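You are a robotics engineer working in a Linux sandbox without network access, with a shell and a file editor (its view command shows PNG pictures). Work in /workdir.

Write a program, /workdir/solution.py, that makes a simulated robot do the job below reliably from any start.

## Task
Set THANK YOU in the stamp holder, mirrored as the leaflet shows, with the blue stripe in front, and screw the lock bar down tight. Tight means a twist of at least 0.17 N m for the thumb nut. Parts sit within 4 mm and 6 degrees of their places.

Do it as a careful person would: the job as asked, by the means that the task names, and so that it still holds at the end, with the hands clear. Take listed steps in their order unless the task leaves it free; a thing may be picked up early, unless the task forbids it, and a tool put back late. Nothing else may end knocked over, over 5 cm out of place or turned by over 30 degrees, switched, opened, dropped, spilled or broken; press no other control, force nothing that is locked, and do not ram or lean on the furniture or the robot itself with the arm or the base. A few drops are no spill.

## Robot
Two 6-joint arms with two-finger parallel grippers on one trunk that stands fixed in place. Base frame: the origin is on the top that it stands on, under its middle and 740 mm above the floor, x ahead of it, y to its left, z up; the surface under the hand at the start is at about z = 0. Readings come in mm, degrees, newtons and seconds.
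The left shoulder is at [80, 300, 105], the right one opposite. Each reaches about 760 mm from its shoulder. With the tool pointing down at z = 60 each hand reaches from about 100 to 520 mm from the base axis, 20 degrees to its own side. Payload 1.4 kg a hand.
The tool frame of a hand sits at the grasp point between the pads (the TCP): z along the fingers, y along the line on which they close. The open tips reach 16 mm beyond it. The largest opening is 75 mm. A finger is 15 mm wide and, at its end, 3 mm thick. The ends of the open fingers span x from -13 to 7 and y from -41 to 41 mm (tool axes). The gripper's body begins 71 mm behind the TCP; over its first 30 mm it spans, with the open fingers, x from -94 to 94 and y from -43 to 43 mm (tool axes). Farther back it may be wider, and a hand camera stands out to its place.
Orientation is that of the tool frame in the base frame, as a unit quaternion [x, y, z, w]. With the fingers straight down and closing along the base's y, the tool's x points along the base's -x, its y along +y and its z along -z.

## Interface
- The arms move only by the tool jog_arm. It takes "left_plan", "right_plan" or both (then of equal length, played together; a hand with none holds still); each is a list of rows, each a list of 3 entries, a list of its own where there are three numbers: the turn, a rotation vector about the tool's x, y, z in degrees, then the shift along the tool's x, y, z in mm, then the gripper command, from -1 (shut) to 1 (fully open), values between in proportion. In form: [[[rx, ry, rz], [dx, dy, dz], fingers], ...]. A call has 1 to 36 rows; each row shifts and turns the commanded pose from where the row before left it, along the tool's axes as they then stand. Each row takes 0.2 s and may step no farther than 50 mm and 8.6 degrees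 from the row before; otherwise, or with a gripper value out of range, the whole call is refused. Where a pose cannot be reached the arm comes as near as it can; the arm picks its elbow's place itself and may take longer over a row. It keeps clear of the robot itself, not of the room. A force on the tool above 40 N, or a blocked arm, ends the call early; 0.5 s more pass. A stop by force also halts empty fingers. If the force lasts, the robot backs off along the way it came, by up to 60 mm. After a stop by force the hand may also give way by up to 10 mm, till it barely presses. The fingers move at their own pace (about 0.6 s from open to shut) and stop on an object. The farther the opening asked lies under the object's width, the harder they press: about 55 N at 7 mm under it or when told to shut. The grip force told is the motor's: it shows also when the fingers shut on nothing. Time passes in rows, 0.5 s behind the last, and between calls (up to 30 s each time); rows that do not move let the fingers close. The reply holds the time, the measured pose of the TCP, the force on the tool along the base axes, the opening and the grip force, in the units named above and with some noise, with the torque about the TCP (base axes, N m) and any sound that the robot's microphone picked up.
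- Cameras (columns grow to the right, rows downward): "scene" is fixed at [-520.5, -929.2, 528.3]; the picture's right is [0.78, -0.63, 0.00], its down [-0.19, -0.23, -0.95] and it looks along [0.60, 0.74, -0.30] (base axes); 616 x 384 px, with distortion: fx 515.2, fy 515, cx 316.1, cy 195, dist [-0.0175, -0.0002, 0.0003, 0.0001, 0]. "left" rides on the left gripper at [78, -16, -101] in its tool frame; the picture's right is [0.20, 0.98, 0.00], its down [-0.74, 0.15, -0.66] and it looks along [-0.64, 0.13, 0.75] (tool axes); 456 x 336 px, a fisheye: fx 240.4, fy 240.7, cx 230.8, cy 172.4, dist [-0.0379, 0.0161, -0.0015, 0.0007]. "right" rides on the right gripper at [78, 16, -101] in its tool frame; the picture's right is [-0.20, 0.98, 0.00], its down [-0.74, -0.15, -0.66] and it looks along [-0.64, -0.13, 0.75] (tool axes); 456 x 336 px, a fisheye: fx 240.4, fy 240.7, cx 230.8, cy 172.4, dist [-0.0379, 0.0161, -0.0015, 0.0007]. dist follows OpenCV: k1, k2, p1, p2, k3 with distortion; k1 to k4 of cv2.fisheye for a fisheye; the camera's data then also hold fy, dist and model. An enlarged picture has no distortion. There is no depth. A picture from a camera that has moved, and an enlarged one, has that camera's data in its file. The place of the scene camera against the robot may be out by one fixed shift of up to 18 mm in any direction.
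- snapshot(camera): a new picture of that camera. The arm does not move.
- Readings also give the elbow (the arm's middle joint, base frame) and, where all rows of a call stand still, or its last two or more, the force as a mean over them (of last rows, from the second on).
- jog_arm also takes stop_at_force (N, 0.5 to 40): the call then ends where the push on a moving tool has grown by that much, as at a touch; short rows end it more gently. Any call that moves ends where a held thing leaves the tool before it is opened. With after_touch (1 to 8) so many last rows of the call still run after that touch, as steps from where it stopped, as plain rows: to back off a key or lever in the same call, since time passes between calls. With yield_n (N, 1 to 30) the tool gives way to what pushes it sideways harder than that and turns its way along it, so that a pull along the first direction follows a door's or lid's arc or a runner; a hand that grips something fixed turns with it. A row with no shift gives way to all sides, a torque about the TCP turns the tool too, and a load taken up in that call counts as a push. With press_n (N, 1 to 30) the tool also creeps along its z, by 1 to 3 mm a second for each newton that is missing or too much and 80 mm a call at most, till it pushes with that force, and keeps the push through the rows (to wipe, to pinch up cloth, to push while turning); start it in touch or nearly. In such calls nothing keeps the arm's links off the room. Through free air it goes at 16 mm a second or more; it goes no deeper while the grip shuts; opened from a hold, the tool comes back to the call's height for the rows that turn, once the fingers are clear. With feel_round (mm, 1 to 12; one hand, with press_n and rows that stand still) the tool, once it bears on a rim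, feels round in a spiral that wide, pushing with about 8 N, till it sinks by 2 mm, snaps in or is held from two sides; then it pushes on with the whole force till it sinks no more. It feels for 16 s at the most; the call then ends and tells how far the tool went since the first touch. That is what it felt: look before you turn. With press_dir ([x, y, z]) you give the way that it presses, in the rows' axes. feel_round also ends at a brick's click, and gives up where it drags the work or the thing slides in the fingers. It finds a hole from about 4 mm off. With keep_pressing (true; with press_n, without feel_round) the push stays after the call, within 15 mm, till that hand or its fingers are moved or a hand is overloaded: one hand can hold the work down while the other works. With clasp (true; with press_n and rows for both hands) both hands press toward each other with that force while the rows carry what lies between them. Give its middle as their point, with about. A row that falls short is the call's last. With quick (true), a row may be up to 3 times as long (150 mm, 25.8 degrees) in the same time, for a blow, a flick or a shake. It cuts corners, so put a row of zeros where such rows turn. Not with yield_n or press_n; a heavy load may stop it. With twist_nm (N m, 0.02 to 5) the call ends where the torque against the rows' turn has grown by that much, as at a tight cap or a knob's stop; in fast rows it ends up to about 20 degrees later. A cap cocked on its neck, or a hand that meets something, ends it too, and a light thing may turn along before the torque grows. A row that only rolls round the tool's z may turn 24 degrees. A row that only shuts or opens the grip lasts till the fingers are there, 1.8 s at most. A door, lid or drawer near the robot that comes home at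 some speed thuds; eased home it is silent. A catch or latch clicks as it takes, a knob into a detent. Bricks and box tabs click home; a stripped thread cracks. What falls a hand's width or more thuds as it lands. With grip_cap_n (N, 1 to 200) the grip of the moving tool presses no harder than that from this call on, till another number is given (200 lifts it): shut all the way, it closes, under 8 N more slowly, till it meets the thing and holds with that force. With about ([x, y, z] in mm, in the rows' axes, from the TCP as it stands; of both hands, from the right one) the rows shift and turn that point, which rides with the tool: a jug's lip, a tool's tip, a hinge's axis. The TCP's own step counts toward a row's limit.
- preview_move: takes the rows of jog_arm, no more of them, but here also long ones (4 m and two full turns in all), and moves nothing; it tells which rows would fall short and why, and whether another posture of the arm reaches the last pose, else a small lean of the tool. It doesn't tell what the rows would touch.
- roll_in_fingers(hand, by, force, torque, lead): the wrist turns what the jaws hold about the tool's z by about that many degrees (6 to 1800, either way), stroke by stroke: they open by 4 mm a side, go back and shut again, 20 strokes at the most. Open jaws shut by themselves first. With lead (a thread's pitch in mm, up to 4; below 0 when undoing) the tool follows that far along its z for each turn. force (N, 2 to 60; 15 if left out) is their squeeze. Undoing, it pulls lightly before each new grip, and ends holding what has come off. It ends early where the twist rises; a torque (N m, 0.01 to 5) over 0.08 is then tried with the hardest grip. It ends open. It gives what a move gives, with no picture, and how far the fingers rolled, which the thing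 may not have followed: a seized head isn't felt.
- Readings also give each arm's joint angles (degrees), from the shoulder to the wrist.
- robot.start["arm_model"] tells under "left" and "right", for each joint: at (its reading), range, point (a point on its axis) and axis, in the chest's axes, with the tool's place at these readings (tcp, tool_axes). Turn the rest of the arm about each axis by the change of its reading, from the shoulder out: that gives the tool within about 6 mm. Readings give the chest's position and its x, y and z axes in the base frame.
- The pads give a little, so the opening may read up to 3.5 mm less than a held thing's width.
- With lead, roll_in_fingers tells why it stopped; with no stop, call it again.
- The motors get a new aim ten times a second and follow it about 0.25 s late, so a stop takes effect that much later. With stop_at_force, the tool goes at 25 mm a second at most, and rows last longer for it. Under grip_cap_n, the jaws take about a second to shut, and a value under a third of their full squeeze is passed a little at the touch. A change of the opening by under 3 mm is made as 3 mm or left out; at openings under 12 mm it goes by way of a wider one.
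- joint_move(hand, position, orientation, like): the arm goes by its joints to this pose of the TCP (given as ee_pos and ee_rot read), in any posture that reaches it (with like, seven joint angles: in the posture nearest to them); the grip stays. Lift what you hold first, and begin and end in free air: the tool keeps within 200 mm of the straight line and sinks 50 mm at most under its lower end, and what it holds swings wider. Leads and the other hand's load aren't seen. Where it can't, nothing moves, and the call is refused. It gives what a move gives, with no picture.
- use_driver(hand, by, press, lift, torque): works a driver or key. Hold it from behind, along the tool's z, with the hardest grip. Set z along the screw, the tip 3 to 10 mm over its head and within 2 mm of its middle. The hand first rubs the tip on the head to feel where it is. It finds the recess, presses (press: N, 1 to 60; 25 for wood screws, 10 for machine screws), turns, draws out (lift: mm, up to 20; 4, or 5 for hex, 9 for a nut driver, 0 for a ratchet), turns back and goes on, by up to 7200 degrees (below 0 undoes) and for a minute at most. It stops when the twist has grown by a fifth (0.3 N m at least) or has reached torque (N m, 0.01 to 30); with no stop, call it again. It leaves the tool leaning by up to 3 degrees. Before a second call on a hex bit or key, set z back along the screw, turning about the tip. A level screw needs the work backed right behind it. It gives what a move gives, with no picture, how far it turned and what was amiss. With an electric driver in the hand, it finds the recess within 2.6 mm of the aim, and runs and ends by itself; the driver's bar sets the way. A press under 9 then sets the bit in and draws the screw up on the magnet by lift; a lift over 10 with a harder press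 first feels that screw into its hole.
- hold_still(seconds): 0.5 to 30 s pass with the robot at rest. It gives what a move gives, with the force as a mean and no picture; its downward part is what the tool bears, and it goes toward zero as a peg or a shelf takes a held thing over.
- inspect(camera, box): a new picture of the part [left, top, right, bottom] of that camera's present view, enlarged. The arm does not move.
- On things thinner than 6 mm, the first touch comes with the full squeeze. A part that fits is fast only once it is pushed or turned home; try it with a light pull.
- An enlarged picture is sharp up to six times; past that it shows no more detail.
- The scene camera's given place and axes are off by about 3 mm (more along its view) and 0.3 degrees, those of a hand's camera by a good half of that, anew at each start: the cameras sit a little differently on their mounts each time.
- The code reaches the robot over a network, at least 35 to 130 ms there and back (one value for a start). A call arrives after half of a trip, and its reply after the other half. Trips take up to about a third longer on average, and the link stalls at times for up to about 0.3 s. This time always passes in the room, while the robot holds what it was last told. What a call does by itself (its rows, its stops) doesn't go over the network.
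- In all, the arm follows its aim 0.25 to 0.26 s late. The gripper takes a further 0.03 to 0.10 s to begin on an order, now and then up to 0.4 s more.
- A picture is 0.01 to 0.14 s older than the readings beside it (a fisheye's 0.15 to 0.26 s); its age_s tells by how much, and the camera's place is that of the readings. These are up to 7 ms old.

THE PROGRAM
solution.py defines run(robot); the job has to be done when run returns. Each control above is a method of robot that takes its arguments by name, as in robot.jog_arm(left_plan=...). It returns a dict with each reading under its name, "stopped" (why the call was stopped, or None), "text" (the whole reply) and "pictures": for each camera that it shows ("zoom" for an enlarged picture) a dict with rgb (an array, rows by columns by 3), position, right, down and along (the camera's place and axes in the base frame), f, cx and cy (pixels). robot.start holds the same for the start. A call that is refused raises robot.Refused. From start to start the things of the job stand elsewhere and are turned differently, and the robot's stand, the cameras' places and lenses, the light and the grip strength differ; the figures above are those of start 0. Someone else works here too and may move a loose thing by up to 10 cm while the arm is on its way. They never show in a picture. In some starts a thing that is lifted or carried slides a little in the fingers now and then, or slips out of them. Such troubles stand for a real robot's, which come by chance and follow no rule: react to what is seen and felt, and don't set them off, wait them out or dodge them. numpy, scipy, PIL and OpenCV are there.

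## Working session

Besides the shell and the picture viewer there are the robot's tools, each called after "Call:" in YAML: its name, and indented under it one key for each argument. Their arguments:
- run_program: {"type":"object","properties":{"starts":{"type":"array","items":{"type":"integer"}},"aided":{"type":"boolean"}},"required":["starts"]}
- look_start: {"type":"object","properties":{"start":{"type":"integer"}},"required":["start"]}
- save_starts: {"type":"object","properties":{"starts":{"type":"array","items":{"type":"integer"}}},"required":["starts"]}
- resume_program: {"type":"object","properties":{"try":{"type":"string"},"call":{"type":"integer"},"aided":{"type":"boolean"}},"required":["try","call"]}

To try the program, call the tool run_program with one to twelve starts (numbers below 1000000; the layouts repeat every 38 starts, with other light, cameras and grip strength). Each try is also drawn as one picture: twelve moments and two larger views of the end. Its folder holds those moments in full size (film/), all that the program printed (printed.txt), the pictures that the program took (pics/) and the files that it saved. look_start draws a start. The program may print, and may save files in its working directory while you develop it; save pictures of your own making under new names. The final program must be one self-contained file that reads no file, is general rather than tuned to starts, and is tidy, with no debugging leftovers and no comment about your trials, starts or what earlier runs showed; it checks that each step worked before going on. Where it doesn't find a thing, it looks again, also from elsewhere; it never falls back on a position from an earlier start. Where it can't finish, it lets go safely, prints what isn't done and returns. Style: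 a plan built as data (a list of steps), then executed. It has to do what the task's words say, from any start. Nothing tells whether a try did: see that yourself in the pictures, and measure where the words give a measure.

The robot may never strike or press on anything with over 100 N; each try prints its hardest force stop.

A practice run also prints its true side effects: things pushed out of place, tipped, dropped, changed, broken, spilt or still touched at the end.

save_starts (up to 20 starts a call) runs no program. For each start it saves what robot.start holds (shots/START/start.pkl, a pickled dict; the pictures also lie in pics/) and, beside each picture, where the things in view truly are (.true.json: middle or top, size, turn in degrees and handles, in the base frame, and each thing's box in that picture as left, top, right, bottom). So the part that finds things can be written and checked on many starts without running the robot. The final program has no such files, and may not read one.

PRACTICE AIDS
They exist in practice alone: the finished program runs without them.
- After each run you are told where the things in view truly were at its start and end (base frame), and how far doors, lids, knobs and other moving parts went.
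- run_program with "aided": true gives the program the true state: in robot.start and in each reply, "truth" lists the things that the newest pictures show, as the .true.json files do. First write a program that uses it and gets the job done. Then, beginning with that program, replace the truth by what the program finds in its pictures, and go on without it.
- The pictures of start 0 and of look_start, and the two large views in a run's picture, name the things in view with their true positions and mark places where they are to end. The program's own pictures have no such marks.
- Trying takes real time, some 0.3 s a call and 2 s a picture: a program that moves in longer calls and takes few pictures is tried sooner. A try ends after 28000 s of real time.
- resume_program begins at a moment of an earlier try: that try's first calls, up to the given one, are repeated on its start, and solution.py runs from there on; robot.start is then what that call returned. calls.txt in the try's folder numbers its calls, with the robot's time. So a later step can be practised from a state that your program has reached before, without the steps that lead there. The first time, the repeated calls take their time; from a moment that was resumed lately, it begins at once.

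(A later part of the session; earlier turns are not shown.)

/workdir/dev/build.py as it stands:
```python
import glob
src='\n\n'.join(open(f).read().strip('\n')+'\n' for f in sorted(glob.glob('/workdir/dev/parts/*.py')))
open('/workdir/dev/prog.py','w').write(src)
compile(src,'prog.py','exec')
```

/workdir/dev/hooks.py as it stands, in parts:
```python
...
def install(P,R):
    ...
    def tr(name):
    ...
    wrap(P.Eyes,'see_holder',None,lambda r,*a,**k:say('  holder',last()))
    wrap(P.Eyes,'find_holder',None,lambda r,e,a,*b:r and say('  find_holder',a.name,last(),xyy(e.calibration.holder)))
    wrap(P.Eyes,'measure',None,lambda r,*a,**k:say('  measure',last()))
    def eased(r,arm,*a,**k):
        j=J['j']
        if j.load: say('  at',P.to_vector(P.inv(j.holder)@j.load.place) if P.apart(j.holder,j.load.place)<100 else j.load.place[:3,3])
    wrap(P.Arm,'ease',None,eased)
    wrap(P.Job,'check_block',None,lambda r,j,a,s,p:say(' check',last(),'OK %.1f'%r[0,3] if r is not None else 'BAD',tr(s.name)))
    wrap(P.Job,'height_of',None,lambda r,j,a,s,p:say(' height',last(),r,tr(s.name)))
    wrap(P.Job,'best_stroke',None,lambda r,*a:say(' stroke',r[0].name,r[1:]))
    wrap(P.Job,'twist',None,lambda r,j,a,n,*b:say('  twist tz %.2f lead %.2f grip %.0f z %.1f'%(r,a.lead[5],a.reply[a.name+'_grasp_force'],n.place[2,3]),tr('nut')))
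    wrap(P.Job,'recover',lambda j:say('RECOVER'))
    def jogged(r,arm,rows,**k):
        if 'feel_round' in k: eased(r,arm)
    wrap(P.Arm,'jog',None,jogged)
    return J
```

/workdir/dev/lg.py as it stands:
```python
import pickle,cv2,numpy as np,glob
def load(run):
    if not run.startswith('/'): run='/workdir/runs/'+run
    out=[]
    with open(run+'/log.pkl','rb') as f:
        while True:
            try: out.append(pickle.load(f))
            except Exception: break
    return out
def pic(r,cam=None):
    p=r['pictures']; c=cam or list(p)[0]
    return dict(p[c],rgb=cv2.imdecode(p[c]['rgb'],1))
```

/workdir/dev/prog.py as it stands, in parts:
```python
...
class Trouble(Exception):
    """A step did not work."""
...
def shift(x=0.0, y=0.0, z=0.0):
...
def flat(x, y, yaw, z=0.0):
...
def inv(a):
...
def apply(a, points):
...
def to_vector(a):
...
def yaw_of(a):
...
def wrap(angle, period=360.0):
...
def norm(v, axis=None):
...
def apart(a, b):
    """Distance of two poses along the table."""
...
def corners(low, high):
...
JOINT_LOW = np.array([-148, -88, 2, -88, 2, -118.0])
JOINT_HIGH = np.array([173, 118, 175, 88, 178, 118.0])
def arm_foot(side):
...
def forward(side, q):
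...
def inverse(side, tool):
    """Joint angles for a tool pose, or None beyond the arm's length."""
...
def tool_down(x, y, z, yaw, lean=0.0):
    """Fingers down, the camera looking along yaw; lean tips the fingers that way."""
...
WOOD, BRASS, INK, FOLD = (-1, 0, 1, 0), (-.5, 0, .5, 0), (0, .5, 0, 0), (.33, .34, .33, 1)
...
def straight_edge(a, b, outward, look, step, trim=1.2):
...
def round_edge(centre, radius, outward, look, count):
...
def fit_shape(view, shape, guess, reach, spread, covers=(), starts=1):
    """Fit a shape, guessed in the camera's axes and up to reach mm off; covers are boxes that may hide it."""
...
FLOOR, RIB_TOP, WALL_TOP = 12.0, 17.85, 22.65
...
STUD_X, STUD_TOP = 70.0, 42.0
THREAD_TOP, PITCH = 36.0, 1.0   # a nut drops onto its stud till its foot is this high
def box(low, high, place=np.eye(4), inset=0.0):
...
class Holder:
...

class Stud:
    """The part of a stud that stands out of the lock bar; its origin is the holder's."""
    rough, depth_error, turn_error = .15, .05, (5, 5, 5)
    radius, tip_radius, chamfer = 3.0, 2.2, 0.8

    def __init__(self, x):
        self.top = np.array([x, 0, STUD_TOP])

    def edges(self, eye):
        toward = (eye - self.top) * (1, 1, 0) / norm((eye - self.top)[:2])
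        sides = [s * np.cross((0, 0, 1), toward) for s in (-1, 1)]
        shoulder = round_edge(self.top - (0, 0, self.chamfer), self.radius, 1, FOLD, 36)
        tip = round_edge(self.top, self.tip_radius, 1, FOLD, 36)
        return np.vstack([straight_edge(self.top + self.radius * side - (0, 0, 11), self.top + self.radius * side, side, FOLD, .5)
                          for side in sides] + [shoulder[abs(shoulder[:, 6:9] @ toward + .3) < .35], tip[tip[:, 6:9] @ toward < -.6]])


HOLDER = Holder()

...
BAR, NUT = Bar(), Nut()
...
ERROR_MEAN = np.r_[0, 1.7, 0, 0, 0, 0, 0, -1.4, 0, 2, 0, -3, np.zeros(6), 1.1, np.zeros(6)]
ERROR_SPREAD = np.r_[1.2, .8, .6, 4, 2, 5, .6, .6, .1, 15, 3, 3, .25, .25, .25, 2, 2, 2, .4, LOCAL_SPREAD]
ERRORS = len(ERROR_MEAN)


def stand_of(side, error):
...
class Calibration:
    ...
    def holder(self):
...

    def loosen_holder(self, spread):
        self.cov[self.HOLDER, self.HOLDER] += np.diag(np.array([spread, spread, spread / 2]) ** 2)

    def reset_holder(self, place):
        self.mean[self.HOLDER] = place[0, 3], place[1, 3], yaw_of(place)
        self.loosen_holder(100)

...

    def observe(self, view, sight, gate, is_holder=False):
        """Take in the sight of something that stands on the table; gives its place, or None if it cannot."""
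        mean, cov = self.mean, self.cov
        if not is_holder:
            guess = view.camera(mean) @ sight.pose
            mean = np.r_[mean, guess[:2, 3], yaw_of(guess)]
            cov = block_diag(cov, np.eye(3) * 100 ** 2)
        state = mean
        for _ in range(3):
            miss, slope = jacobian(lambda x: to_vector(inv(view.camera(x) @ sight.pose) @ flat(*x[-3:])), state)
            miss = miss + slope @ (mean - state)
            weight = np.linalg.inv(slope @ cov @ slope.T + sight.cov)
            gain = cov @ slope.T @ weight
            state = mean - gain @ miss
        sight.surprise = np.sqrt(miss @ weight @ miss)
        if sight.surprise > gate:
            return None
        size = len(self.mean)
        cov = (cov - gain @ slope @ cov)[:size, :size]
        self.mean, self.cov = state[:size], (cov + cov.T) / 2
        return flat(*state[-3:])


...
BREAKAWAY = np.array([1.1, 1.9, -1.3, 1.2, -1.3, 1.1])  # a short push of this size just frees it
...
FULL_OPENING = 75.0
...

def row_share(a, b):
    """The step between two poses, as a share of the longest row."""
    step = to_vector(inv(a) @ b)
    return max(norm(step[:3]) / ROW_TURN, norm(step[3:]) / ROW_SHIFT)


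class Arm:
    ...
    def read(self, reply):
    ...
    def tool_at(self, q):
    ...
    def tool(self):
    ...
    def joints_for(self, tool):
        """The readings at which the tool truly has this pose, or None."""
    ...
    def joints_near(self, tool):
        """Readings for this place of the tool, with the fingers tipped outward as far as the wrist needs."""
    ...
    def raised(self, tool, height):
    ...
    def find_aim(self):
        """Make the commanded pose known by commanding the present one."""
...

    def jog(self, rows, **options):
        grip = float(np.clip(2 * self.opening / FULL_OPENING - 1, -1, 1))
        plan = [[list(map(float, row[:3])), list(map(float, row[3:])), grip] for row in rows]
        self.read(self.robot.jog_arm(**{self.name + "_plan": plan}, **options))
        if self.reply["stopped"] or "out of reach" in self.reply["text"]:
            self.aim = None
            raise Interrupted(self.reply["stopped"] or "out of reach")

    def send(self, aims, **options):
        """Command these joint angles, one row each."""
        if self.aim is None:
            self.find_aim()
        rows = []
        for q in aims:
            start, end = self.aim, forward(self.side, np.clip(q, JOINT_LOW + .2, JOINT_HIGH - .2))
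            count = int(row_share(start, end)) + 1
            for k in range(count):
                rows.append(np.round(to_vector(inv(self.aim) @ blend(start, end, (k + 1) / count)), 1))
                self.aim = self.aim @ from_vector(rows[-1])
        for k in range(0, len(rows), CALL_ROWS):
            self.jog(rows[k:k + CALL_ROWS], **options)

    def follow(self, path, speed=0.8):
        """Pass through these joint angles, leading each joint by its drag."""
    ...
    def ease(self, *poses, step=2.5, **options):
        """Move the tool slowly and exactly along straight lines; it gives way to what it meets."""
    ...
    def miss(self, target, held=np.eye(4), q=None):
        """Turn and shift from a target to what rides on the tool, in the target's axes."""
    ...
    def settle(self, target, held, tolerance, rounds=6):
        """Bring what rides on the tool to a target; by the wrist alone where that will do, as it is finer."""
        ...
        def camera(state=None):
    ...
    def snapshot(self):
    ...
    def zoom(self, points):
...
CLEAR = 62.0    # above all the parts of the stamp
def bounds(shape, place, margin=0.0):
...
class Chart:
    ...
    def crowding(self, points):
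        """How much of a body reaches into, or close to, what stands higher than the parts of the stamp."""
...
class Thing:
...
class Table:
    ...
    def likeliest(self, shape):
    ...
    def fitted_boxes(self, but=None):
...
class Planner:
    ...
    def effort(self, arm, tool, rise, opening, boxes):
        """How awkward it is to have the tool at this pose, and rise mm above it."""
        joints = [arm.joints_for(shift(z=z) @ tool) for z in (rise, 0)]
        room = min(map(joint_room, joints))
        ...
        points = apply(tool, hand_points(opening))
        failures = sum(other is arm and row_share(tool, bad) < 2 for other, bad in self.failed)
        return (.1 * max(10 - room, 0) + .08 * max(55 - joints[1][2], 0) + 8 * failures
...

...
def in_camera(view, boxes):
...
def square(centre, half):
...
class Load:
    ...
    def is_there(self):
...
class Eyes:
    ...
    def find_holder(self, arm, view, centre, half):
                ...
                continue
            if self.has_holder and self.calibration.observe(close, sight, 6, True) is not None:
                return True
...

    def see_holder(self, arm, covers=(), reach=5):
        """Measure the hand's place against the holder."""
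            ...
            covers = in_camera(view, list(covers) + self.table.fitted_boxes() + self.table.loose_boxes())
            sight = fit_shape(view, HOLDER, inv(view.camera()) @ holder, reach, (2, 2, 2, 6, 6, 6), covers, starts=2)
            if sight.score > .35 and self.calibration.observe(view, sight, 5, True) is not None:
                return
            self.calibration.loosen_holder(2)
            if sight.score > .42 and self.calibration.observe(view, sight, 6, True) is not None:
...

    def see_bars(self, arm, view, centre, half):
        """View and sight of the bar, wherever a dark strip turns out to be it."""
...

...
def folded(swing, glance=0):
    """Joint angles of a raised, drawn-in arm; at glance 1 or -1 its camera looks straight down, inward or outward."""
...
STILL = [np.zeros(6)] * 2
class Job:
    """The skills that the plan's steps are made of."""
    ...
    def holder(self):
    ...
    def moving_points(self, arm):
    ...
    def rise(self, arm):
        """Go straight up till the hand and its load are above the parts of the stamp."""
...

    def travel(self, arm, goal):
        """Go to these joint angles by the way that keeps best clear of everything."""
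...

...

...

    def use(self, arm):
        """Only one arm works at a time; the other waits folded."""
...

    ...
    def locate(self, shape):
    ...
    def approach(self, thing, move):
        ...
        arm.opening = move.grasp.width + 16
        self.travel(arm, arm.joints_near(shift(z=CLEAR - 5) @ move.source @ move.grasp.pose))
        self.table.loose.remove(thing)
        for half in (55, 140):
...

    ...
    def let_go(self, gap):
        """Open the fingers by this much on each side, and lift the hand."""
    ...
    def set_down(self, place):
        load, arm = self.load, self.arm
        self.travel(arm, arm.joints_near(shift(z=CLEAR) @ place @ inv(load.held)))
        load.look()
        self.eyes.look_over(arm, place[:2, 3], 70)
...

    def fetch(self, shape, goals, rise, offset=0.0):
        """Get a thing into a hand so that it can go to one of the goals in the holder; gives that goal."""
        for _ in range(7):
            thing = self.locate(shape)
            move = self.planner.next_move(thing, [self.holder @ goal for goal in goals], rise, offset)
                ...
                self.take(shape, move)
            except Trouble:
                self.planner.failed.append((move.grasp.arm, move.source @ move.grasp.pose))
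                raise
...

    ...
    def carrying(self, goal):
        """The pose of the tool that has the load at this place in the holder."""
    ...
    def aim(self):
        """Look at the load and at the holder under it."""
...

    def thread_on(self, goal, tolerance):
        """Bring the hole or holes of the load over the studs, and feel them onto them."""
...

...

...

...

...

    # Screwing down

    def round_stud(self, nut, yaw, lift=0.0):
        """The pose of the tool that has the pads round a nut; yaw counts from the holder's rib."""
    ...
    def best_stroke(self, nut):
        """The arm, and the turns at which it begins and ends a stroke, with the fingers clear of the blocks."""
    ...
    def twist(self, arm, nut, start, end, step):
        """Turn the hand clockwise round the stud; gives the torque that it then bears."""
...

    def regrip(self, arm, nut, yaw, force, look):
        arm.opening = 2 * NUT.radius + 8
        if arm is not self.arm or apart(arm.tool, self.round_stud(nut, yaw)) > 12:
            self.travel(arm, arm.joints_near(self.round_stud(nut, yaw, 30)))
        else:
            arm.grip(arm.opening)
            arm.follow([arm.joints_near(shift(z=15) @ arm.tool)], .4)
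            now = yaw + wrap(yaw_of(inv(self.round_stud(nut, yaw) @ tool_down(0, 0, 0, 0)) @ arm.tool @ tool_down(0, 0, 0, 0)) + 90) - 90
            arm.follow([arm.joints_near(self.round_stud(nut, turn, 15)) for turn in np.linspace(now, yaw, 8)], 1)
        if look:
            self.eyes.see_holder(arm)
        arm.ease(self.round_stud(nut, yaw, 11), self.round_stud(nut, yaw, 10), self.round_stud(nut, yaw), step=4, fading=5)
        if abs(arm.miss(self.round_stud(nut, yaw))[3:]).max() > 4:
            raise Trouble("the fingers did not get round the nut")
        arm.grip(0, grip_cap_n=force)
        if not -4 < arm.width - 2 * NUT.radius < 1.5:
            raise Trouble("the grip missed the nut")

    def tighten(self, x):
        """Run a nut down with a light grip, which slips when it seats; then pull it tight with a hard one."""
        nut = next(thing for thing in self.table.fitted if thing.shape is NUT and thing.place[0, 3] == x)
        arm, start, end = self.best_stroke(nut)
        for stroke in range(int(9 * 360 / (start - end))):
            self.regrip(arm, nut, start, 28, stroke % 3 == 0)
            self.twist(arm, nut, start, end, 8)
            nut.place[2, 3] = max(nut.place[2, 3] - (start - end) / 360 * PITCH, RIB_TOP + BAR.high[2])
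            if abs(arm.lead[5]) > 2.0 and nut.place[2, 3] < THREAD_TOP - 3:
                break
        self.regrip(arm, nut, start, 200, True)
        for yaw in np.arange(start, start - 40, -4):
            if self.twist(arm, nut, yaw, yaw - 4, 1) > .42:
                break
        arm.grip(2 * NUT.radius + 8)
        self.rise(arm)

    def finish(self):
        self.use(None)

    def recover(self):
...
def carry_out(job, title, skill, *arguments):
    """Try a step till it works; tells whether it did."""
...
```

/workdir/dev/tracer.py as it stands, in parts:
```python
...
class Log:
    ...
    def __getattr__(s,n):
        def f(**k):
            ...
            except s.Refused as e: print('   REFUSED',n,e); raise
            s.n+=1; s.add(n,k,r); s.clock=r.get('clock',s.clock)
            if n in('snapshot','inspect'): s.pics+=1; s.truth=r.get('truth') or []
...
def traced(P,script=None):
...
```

View /tmp/a.png

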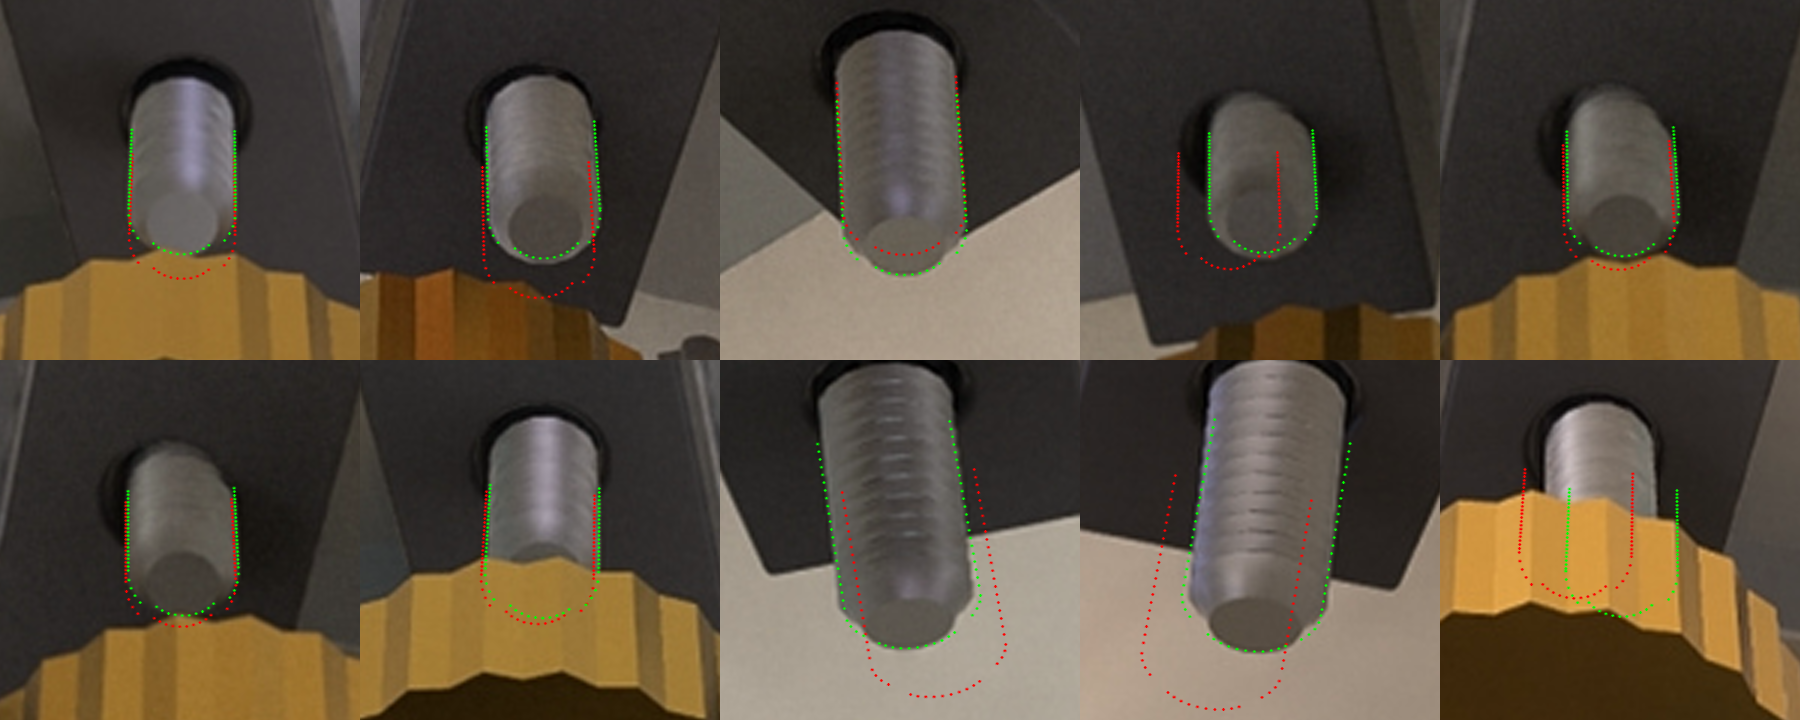

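```bash
cd /workdir; python - <<'E'
def sub(p,a,b,n=1):
    p='dev/parts/'+p; s=open(p).read(); assert s.count(a)>=1,(p,a); open(p,'w').write(s.replace(a,b) if n==0 else s.replace(a,b,n))
s=open('dev/parts/30_shapes.py').read(); a=s.index('class Stud:'); b=s.index('HOLDER = Holder()')
s=s[:a]+'''class Stud:
    """The part of a stud that stands out of the lock bar; its origin is the middle of its tip."""
    rough, depth_error, turn_error = .15, .05, (100, 100, 100)
    low, high = (-3, -3, -11), (3, 3, 0)
    radius, tip_radius, chamfer = 2.95, 2.05, 1.2

    def edges(self, eye):
        toward = eye * (1, 1, 0) / norm(eye[:2])
        shoulder = round_edge((0, 0, -self.chamfer), self.radius, 1, FOLD, 36)
        flanks = [straight_edge(self.radius * side + (0, 0, self.low[2]), self.radius * side, side, FOLD, .5)
                  for side in np.outer((-1, 1), np.cross((0, 0, 1), toward))]
        return np.vstack(flanks + [shoulder[abs(shoulder[:, 6:9] @ toward + .3) < .35],
                                   round_edge((0, 0, 0), self.tip_radius, 1, FOLD, 24)])


HOLDER, STUD = Holder(), Stud()'''+s[b+len('HOLDER = Holder()'):]
open('dev/parts/30_shapes.py','w').write(s)

sub('50_calibration.py','''    def observe(self, view, sight, gate, is_holder=False):
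        """Take in the sight of something that stands on the table; gives its place, or None if it cannot."""
        mean, cov = self.mean, self.cov
        if not is_holder:
            guess = view.camera(mean) @ sight.pose
''','''    def observe(self, view, sight, gate, part=None):
        """Take in the sight of a thing on the table, or of a part with this pose in the holder.

        Gives the place of the thing or the holder, or None if the sight is too surprising.
        """
        mean, cov = self.mean, self.cov
        if part is None:
            part, guess = ITSELF, view.camera(mean) @ sight.pose
''')
sub('50_calibration.py','@ flat(*x[-3:])), state)','@ flat(*x[-3:]) @ part), state)')
sub('50_calibration.py','ERRORS = len(ERROR_MEAN)\n','ERRORS = len(ERROR_MEAN)\nITSELF = np.eye(4)\n')
sub('80_look.py',', True) is not None',', ITSELF) is not None',0)
sub('80_look.py','''reach, (2, 2, 2, 6, 6, 6), covers, starts=2)
''','''reach, (1, 1, 1, 6, 6, 6), covers, starts=2)
            sight.cov /= max(sight.shown, .1) ** 2
''')
sub('80_look.py','''    def see_bars(self''','''    def see_part(self, arm, shape, part, covers=()):
        """Measure the hand's place against a stud or a nut with this pose in the holder; tells whether it is there."""
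        place = self.calibration.holder @ part
        view = arm.zoom(bounds(shape, place, 9))
        if view is None:
            return False
        sight = fit_shape(view, shape, inv(view.camera()) @ place, 4, (.3, .3, .3, 2, 2, 2), in_camera(view, covers), starts=3)
        if sight.score < .55 or sight.shown < .8:
            return False
        self.calibration.loosen_holder(.7, 0)
        return self.calibration.observe(view, sight, 5, part) is not None

    def see_bars(self''')
sub('50_calibration.py','''    def loosen_holder(self, spread):
        self.cov[self.HOLDER, self.HOLDER] += np.diag(np.array([spread, spread, spread / 2]) ** 2)''','''    def loosen_holder(self, along, about):
        self.cov[self.HOLDER, self.HOLDER] += np.diag(np.array([along, along, about]) ** 2)''')
sub('50_calibration.py','self.loosen_holder(100)','self.loosen_holder(100, 50)')
sub('80_look.py','loosen_holder(2)','loosen_holder(2, 1)')

sub('60_arm.py','''def row_share''','''class Blocked(Trouble):
    """The robot itself is in the way."""


def row_share''')
sub('60_arm.py','''    def send(self, aims''','''    def can_pass(self, path):
        """Ask the robot whether the arm could go through these joint angles without meeting the rest of it."""
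        if self.aim is None:
            self.find_aim()
        poses = [forward(self.side, np.clip(q, JOINT_LOW + .2, JOINT_HIGH - .2)) for q in path]
        rows = [to_vector(inv(a) @ b) for a, b in zip([self.aim] + poses, poses)]
        return "would meet" not in self.robot.preview_move(**self.plan(rows))["text"]

    def send(self, aims''')
sub('60_arm.py','''    def jog(self, rows, **options):
        grip = float(np.clip(2 * self.opening / FULL_OPENING - 1, -1, 1))
        plan = [[list(map(float, row[:3])), list(map(float, row[3:])), grip] for row in rows]
        self.read(self.robot.jog_arm(**{self.name + "_plan": plan}, **options))
''','''    def plan(self, rows):
        grip = float(np.clip(2 * self.opening / FULL_OPENING - 1, -1, 1))
        return {self.name + "_plan": [[list(map(float, row[:3])), list(map(float, row[3:])), grip] for row in rows]}

    def jog(self, rows, **options):
        self.read(self.robot.jog_arm(**self.plan(rows), **options))
''')

s=open('dev/parts/85_job.py').read(); a=s.index('    def travel('); b=s.index('    def use(')
s=s[:a]+'''    def travel(self, arm, goal, then=None):
        """Go to these joint angles by the way that keeps best clear of everything.

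        If the tool is to go on to the pose then, there has to be room for it to work there.
        """
        self.use(arm)
        self.rise(arm)
        points = self.moving_points(arm)

        def stops(route, count):
            return [q for a, b in zip([arm.q] + route, route) for q in np.linspace(a, b, count + 1)[1:]]

        def risk(route):
            bodies = [apply(arm.tool_at(q), points) for q in stops(route, 8)]
            return sum(self.table.chart.crowding(p) + max(CLEAR - 8 - p[:, 2].min(), 0) for p in bodies) + .3 * len(route)

        routes = [[goal]]
        for height in (130, 170, 215):
            with contextlib.suppress(Trouble):
                start, end = arm.raised(arm.tool, height), arm.raised(arm.tool_at(goal), height)
                routes += [[start, end, goal], [start, folded(min(start[0], 45)), folded(min(end[0], 45)), end, goal]]
        work = [] if then is None else [arm.joints_near(then) + size * BREAKAWAY for size in (1.4, -1.4)]
        for route in sorted(routes, key=risk):
            if arm.can_pass(stops(route, 30 // len(route)) + work):
                return arm.follow(route)
        self.planner.failed.append((arm, arm.tool_at(goal)))
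        raise Blocked("the robot itself is in the way")

'''+s[b:]
open('dev/parts/85_job.py','w').write(s)
sub('85_job.py','''        self.travel(arm, arm.joints_near(shift(z=CLEAR - 5) @ move.source @ move.grasp.pose))
''','''        tool = move.source @ move.grasp.pose
        self.travel(arm, arm.joints_near(shift(z=CLEAR - 5) @ tool), tool)
''')
sub('85_job.py','''        self.travel(arm, arm.joints_near(shift(z=CLEAR) @ place @ inv(load.held)))
''','''        self.travel(arm, arm.joints_near(shift(z=CLEAR) @ place @ inv(load.held)), place @ inv(load.held))
''')
sub('85_job.py','''        for _ in range(7):
            thing = self.locate(shape)''','''        for _ in range(20):
            thing = self.locate(shape)''')
sub('85_job.py','''            except Trouble:
                self.planner.failed''','''            except Blocked:
                continue
            except Trouble:
                self.planner.failed''')
sub('75_plan.py','''other is arm and row_share(tool, bad) < 2 for''','''other is arm and apart(tool, bad) < 40 and norm(to_vector(inv(tool) @ bad)[:3]) < 14 for''')

s=open('dev/parts/85_job.py').read(); a=s.index('    def thread_on('); b=s.index('    # Screwing down')
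s=s[:a]+'''    def thread_on(self, goal, tolerance, sight):
        """Bring the hole or holes of the load over the studs, and feel them onto them; sight takes the aim."""
        arm, load = self.arm, self.load

        def over(height):
            return shift(z=STUD_TOP + height - goal[2, 3]) @ goal

        def is_on():
            arm.ease(self.carrying(over(-9)), step=1.5)
            if self.height() > STUD_TOP - 2.5:
                return False
            load.look()
            foot = apply(inv(self.holder @ goal) @ load.place, corners(load.shape.low, load.shape.high)[::2])
            return foot[:, 2].max() + goal[2, 3] < STUD_TOP - 2 and norm(foot.mean(0)[:2]) < 3

        self.travel(arm, arm.joints_near(self.carrying(over(CLEAR - STUD_TOP))))
        for _ in range(6):
            sight()
            arm.ease(self.carrying(over(7)), self.carrying(over(6)), self.carrying(over(2)), step=4)
            arm.settle(self.holder @ over(2), load.held, tolerance, 3)
            if is_on():
                return
            with contextlib.suppress(Interrupted):
                arm.jog(STILL, press_n=6, feel_round=3, press_dir=(-arm.tool[2, :3]).tolist())
            arm.aim = None
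            if self.height() < STUD_TOP - 2 and is_on():
                return
            arm.ease(shift(z=STUD_TOP + 6 - self.height()) @ arm.tool, self.carrying(over(20)), step=3, fading=1)
        raise Trouble("it does not go on")

    def on_studs(self, arm, shape, place):
        """The pose in the holder of a thing that is on the studs at about this place, or None."""
        view = arm.zoom(bounds(shape, self.holder @ place, 12))
        covers = in_camera(view, self.table.fitted_boxes())
        guess = inv(view.camera()) @ self.holder @ place
        sight = fit_shape(view, shape, guess, 8, (1, 3, .5, 1, 1, 8), covers, starts=6)
        return inv(self.holder) @ view.camera() @ sight.pose if sight.score > .4 else None

    def set_bar(self):
        goal = self.fetch(BAR, [shift(z=STUD_TOP - 6)], 14)
        self.thread_on(goal, np.array([2, 1, .35, .7, .7, 1.2]), self.aim)
        self.let_go(2)
        self.on_studs(self.arm, BAR, shift(z=RIB_TOP))
        self.table.fitted.append(Thing(BAR, shift(z=RIB_TOP)))

    def set_nut(self, x):
        goal = self.fetch(NUT, [flat(x, 0, yaw, THREAD_TOP) for yaw in (0, -25, 25)], 14)
        arm = self.arm

        def sight():
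            arm.follow([arm.joints_near(self.carrying(shift(z=CLEAR - THREAD_TOP) @ goal) @ shift(x=-9))])
            self.aim()
            self.eyes.see_part(arm, STUD, shift(x, 0, STUD_TOP), [box(NUT.low, NUT.high, self.load.place)])

        self.thread_on(goal, np.array([2, 2, 8, .7, .7, 1.2]), sight)
        self.let_go(5)
        place = self.on_studs(arm, NUT, shift(x, 0, THREAD_TOP))
        if place is None or norm(place[:3, 3] - (x, 0, THREAD_TOP)) > 4:
            raise Trouble("it does not sit on its stud")
        self.table.fitted.append(Thing(NUT, shift(x, 0, THREAD_TOP)))

'''+s[b:]
a=s.index('    def regrip('); b=s.index('    def finish(')
s=s[:a]+'''    def regrip(self, arm, nut, yaw, force, look):
        """Open the fingers, lift them clear, turn the hand back to yaw and take hold of the nut again."""
        arm.opening = 2 * NUT.radius + 8
        if arm is not self.arm or apart(arm.tool, self.round_stud(nut, yaw)) > 12:
            self.travel(arm, arm.joints_near(self.round_stud(nut, yaw, 30)))
            self.eyes.see_holder(arm)
            look = True
        else:
            arm.grip(arm.opening)
            now = yaw + arm.side * (arm.joints_for(self.round_stud(nut, yaw))[5] - arm.q[5]) * -1
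            turns = np.linspace(now, yaw, 8)
            arm.follow([arm.joints_near(self.round_stud(nut, now, 15))], .4)
            arm.follow([arm.joints_near(self.round_stud(nut, turn, 15)) for turn in turns], 1)
        if look and not self.eyes.see_part(arm, NUT, nut.place):
            self.eyes.see_holder(arm)
        arm.ease(self.round_stud(nut, yaw, 11), self.round_stud(nut, yaw, 10), self.round_stud(nut, yaw), step=4, fading=5)
        if abs(arm.miss(self.round_stud(nut, yaw))[3:]).max() > 4:
            raise Trouble("the fingers did not get round the nut")
        arm.grip(0, grip_cap_n=force)
        if not -4 < arm.width - 2 * NUT.radius < 1.5:
            raise Trouble("the grip missed the nut")

    def tighten(self, x):
        """Run a nut down with a light grip, which slips when it seats; then pull it tight with a hard one."""
        nut = next(thing for thing in self.table.fitted if thing.shape is NUT and thing.place[0, 3] == x)
        arm, start, end = self.best_stroke(nut)
        for stroke in range(int(7 * 360 / (start - end)) + 1):
            self.regrip(arm, nut, start, 28, stroke % 2 == 0)
            self.twist(arm, nut, start, end, 8)
            nut.place[2, 3] = max(nut.place[2, 3] - (start - end) / 360 * PITCH, RIB_TOP + BAR.high[2])
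        self.regrip(arm, nut, start, 200, True)
        for yaw in np.arange(start, start - 60, -4):
            if self.twist(arm, nut, yaw, yaw - 4, 1) > .9:
                break
        arm.grip(2 * NUT.radius + 8)
        self.rise(arm)

'''+s[b:]
open('dev/parts/85_job.py','w').write(s)
E
python dev/build.py; cd dev; python - <<'E'
import prog as P, numpy as np
for side in (1,-1):
    a=P.inverse(side,P.tool_down(300,0,50,-side*50+40)); b=P.inverse(side,P.tool_down(300,0,50,-side*50-40)); print(side,a.round(),b.round())
E
```

```text
1 [47. 34. 77. 69. 90. 37.] [ 55.  34.  77.  69.  90. -35.]
-1 [ 55.  34.  77.  69.  90. -35.] [47. 34. 77. 69. 90. 37.]
```

```bash
cd /workdir; cat > dev/ed.py <<'E'
def sub(p,a,b,n=1):
    p='/workdir/dev/parts/'+p; s=open(p).read(); assert s.count(a)>=1,(p,a); open(p,'w').write(s.replace(a,b) if n==0 else s.replace(a,b,n))
def between(p,a,b,new):
    p='/workdir/dev/parts/'+p; s=open(p).read(); i=s.index(a); j=s.index(b,i) if b else len(s); open(p,'w').write(s[:i]+new+s[j:])
E
cd dev; python - <<'E'
from ed import *
between('85_job.py','            now = yaw + arm.side','            arm.follow([arm.joints_near(self.round_stud(nut, now','''            now = yaw + wrap(yaw_of(arm.tool @ inv(self.round_stud(nut, yaw))) + 135) - 135
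            turns = np.linspace(now, yaw, 8)
''')
s=open('hooks.py').read()
s=s.replace("wrap(P.Job,'height_of',None,lambda r,j,a,s,p:say(' height',last(),r,tr(s.name)))","wrap(P.Job,'on_studs',None,lambda r,j,a,s,p:say(' on_studs',last(),r if r is None else P.to_vector(r),tr(s.name)))\n    wrap(P.Eyes,'see_part',None,lambda r,e,a,s,*b:say('  part',type(s).__name__,last(),r,tr('nut')))\n    wrap(P.Arm,'can_pass',None,lambda r,*a:r or say('  blocked'))")
s=s.replace("    return J\n","    R.J=J\n    return J\n")
s=s.replace("""say('  twist tz %.2f lead %.2f grip %.0f z %.1f'%(r,a.lead[5],a.reply[a.name+'_grasp_force'],n.place[2,3]),tr('nut')))""","""say('  twist tz %.2f lead %.2f grip %.0f z %.1f'%(r,a.lead[5],a.reply[a.name+'_grasp_force'],n.place[2,3]),a.lead,np.array(a.reply[a.name+'_force'])))""")
open('hooks.py','w').write(s)
s=open('tracer.py').read()
s=s.replace("            else:\n                odd","            elif n!='preview_move':\n                odd").replace("s.n+=1; s.add","s.n+=n!='preview_move'; n=='preview_move' or s.add")
open('tracer.py','w').write(s)
E
grep -n "s.n+=" tracer.py; head -c 600 ../runs/029_start21/calls.txt | head -12; wc -l ../runs/029_start21/calls.txt
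cat > x_drop.py <<'E'
import numpy as np,contextlib
import prog as P
def script(R):
    job=P.Job(R)
    rec=P.Job.recover; dropped=[]
    def recover(j):
        had=j.load; a=j.arm
        if had and not had.is_there():
            at=had.place; print('DROP',had.shape.name,'from',at[:3,3],'rel',P.apply(P.inv(j.holder),at[:3,3]))
            rec(j); c=at[:2,3]; x,y=c-P.arm_foot(a.side)[:2]; a.opening=75; done=False
            for roll,z in((0,130),(-70,100),(70,100)):
                with contextlib.suppress(P.Trouble):
                    j.travel(a,a.joints_near(P.tool_down(*c,z,np.degrees(np.arctan2(y,x))+roll)))
                    a.snapshot()
                    T=[t for t in R.truth if t['name'].lower().replace('letter ','').replace(' block','').split()[-1]==had.shape.name.lower()]
                    if T:
                        t=min(T,key=lambda t:P.norm(t['centre'][:2]-c)); c=np.array(t['centre'][:2]); x,y=c-P.arm_foot(a.side)[:2]
                        if not done: print('DROP lies',t['centre'],t.get('yaw'),t.get('tilt'),'rel',P.apply(P.inv(j.holder),t['centre'])); done=True
                    a.zoom(P.square(c,60)); print('DROP view',R.n)
            dropped.append(1)
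        else: rec(j)
    P.Job.recover=recover
    loc=P.Job.locate
    def locate(j,shape):
        if dropped and j.table.likeliest(shape) is None: raise P.Trouble('dropped')
        return loc(j,shape)
    P.Job.locate=locate
    tw=P.Job.twist
    def twist(j,a,n,s,e,step):
        r=tw(j,a,n,s,e,step)
        if step==1: a.snapshot(); print('        ',R.J['tr']('nut'))
        return r
    P.Job.twist=twist
    for step in P.PLAN:
        try: P.carry_out(job,*step)
        except StopIteration: pass
    print('finished')
E
python build.py; cat > ../solution.py <<'E'
import sys; sys.path.insert(0,'/workdir/dev')
import prog, tracer, x_drop
run=tracer.traced(prog,x_drop.script)
E
```

```text
17:            s.n+=n!='preview_move'; n=='preview_move' or s.add(n,k,r); s.clock=r.get('clock',s.clock)
1 0.8 s joint_move
2 4.2 s jog_arm
3 5.0 s joint_move
4 8.4 s jog_arm
5 11.8 s jog_arm
6 12.6 s jog_arm
7 12.7 s preview_move
8 13.0 s preview_move
9 13.1 s preview_move
10 13.2 s preview_move
11 13.3 s preview_move
12 13.4 s preview_move
516 ../runs/029_start21/calls.txt
```

```bash
cd /workdir/dev; sed -i "s/s.n+=n!='preview_move'; n=='preview_move' or s.add/s.n+=1; s.add/" tracer.py
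```

```text
(no output)
```

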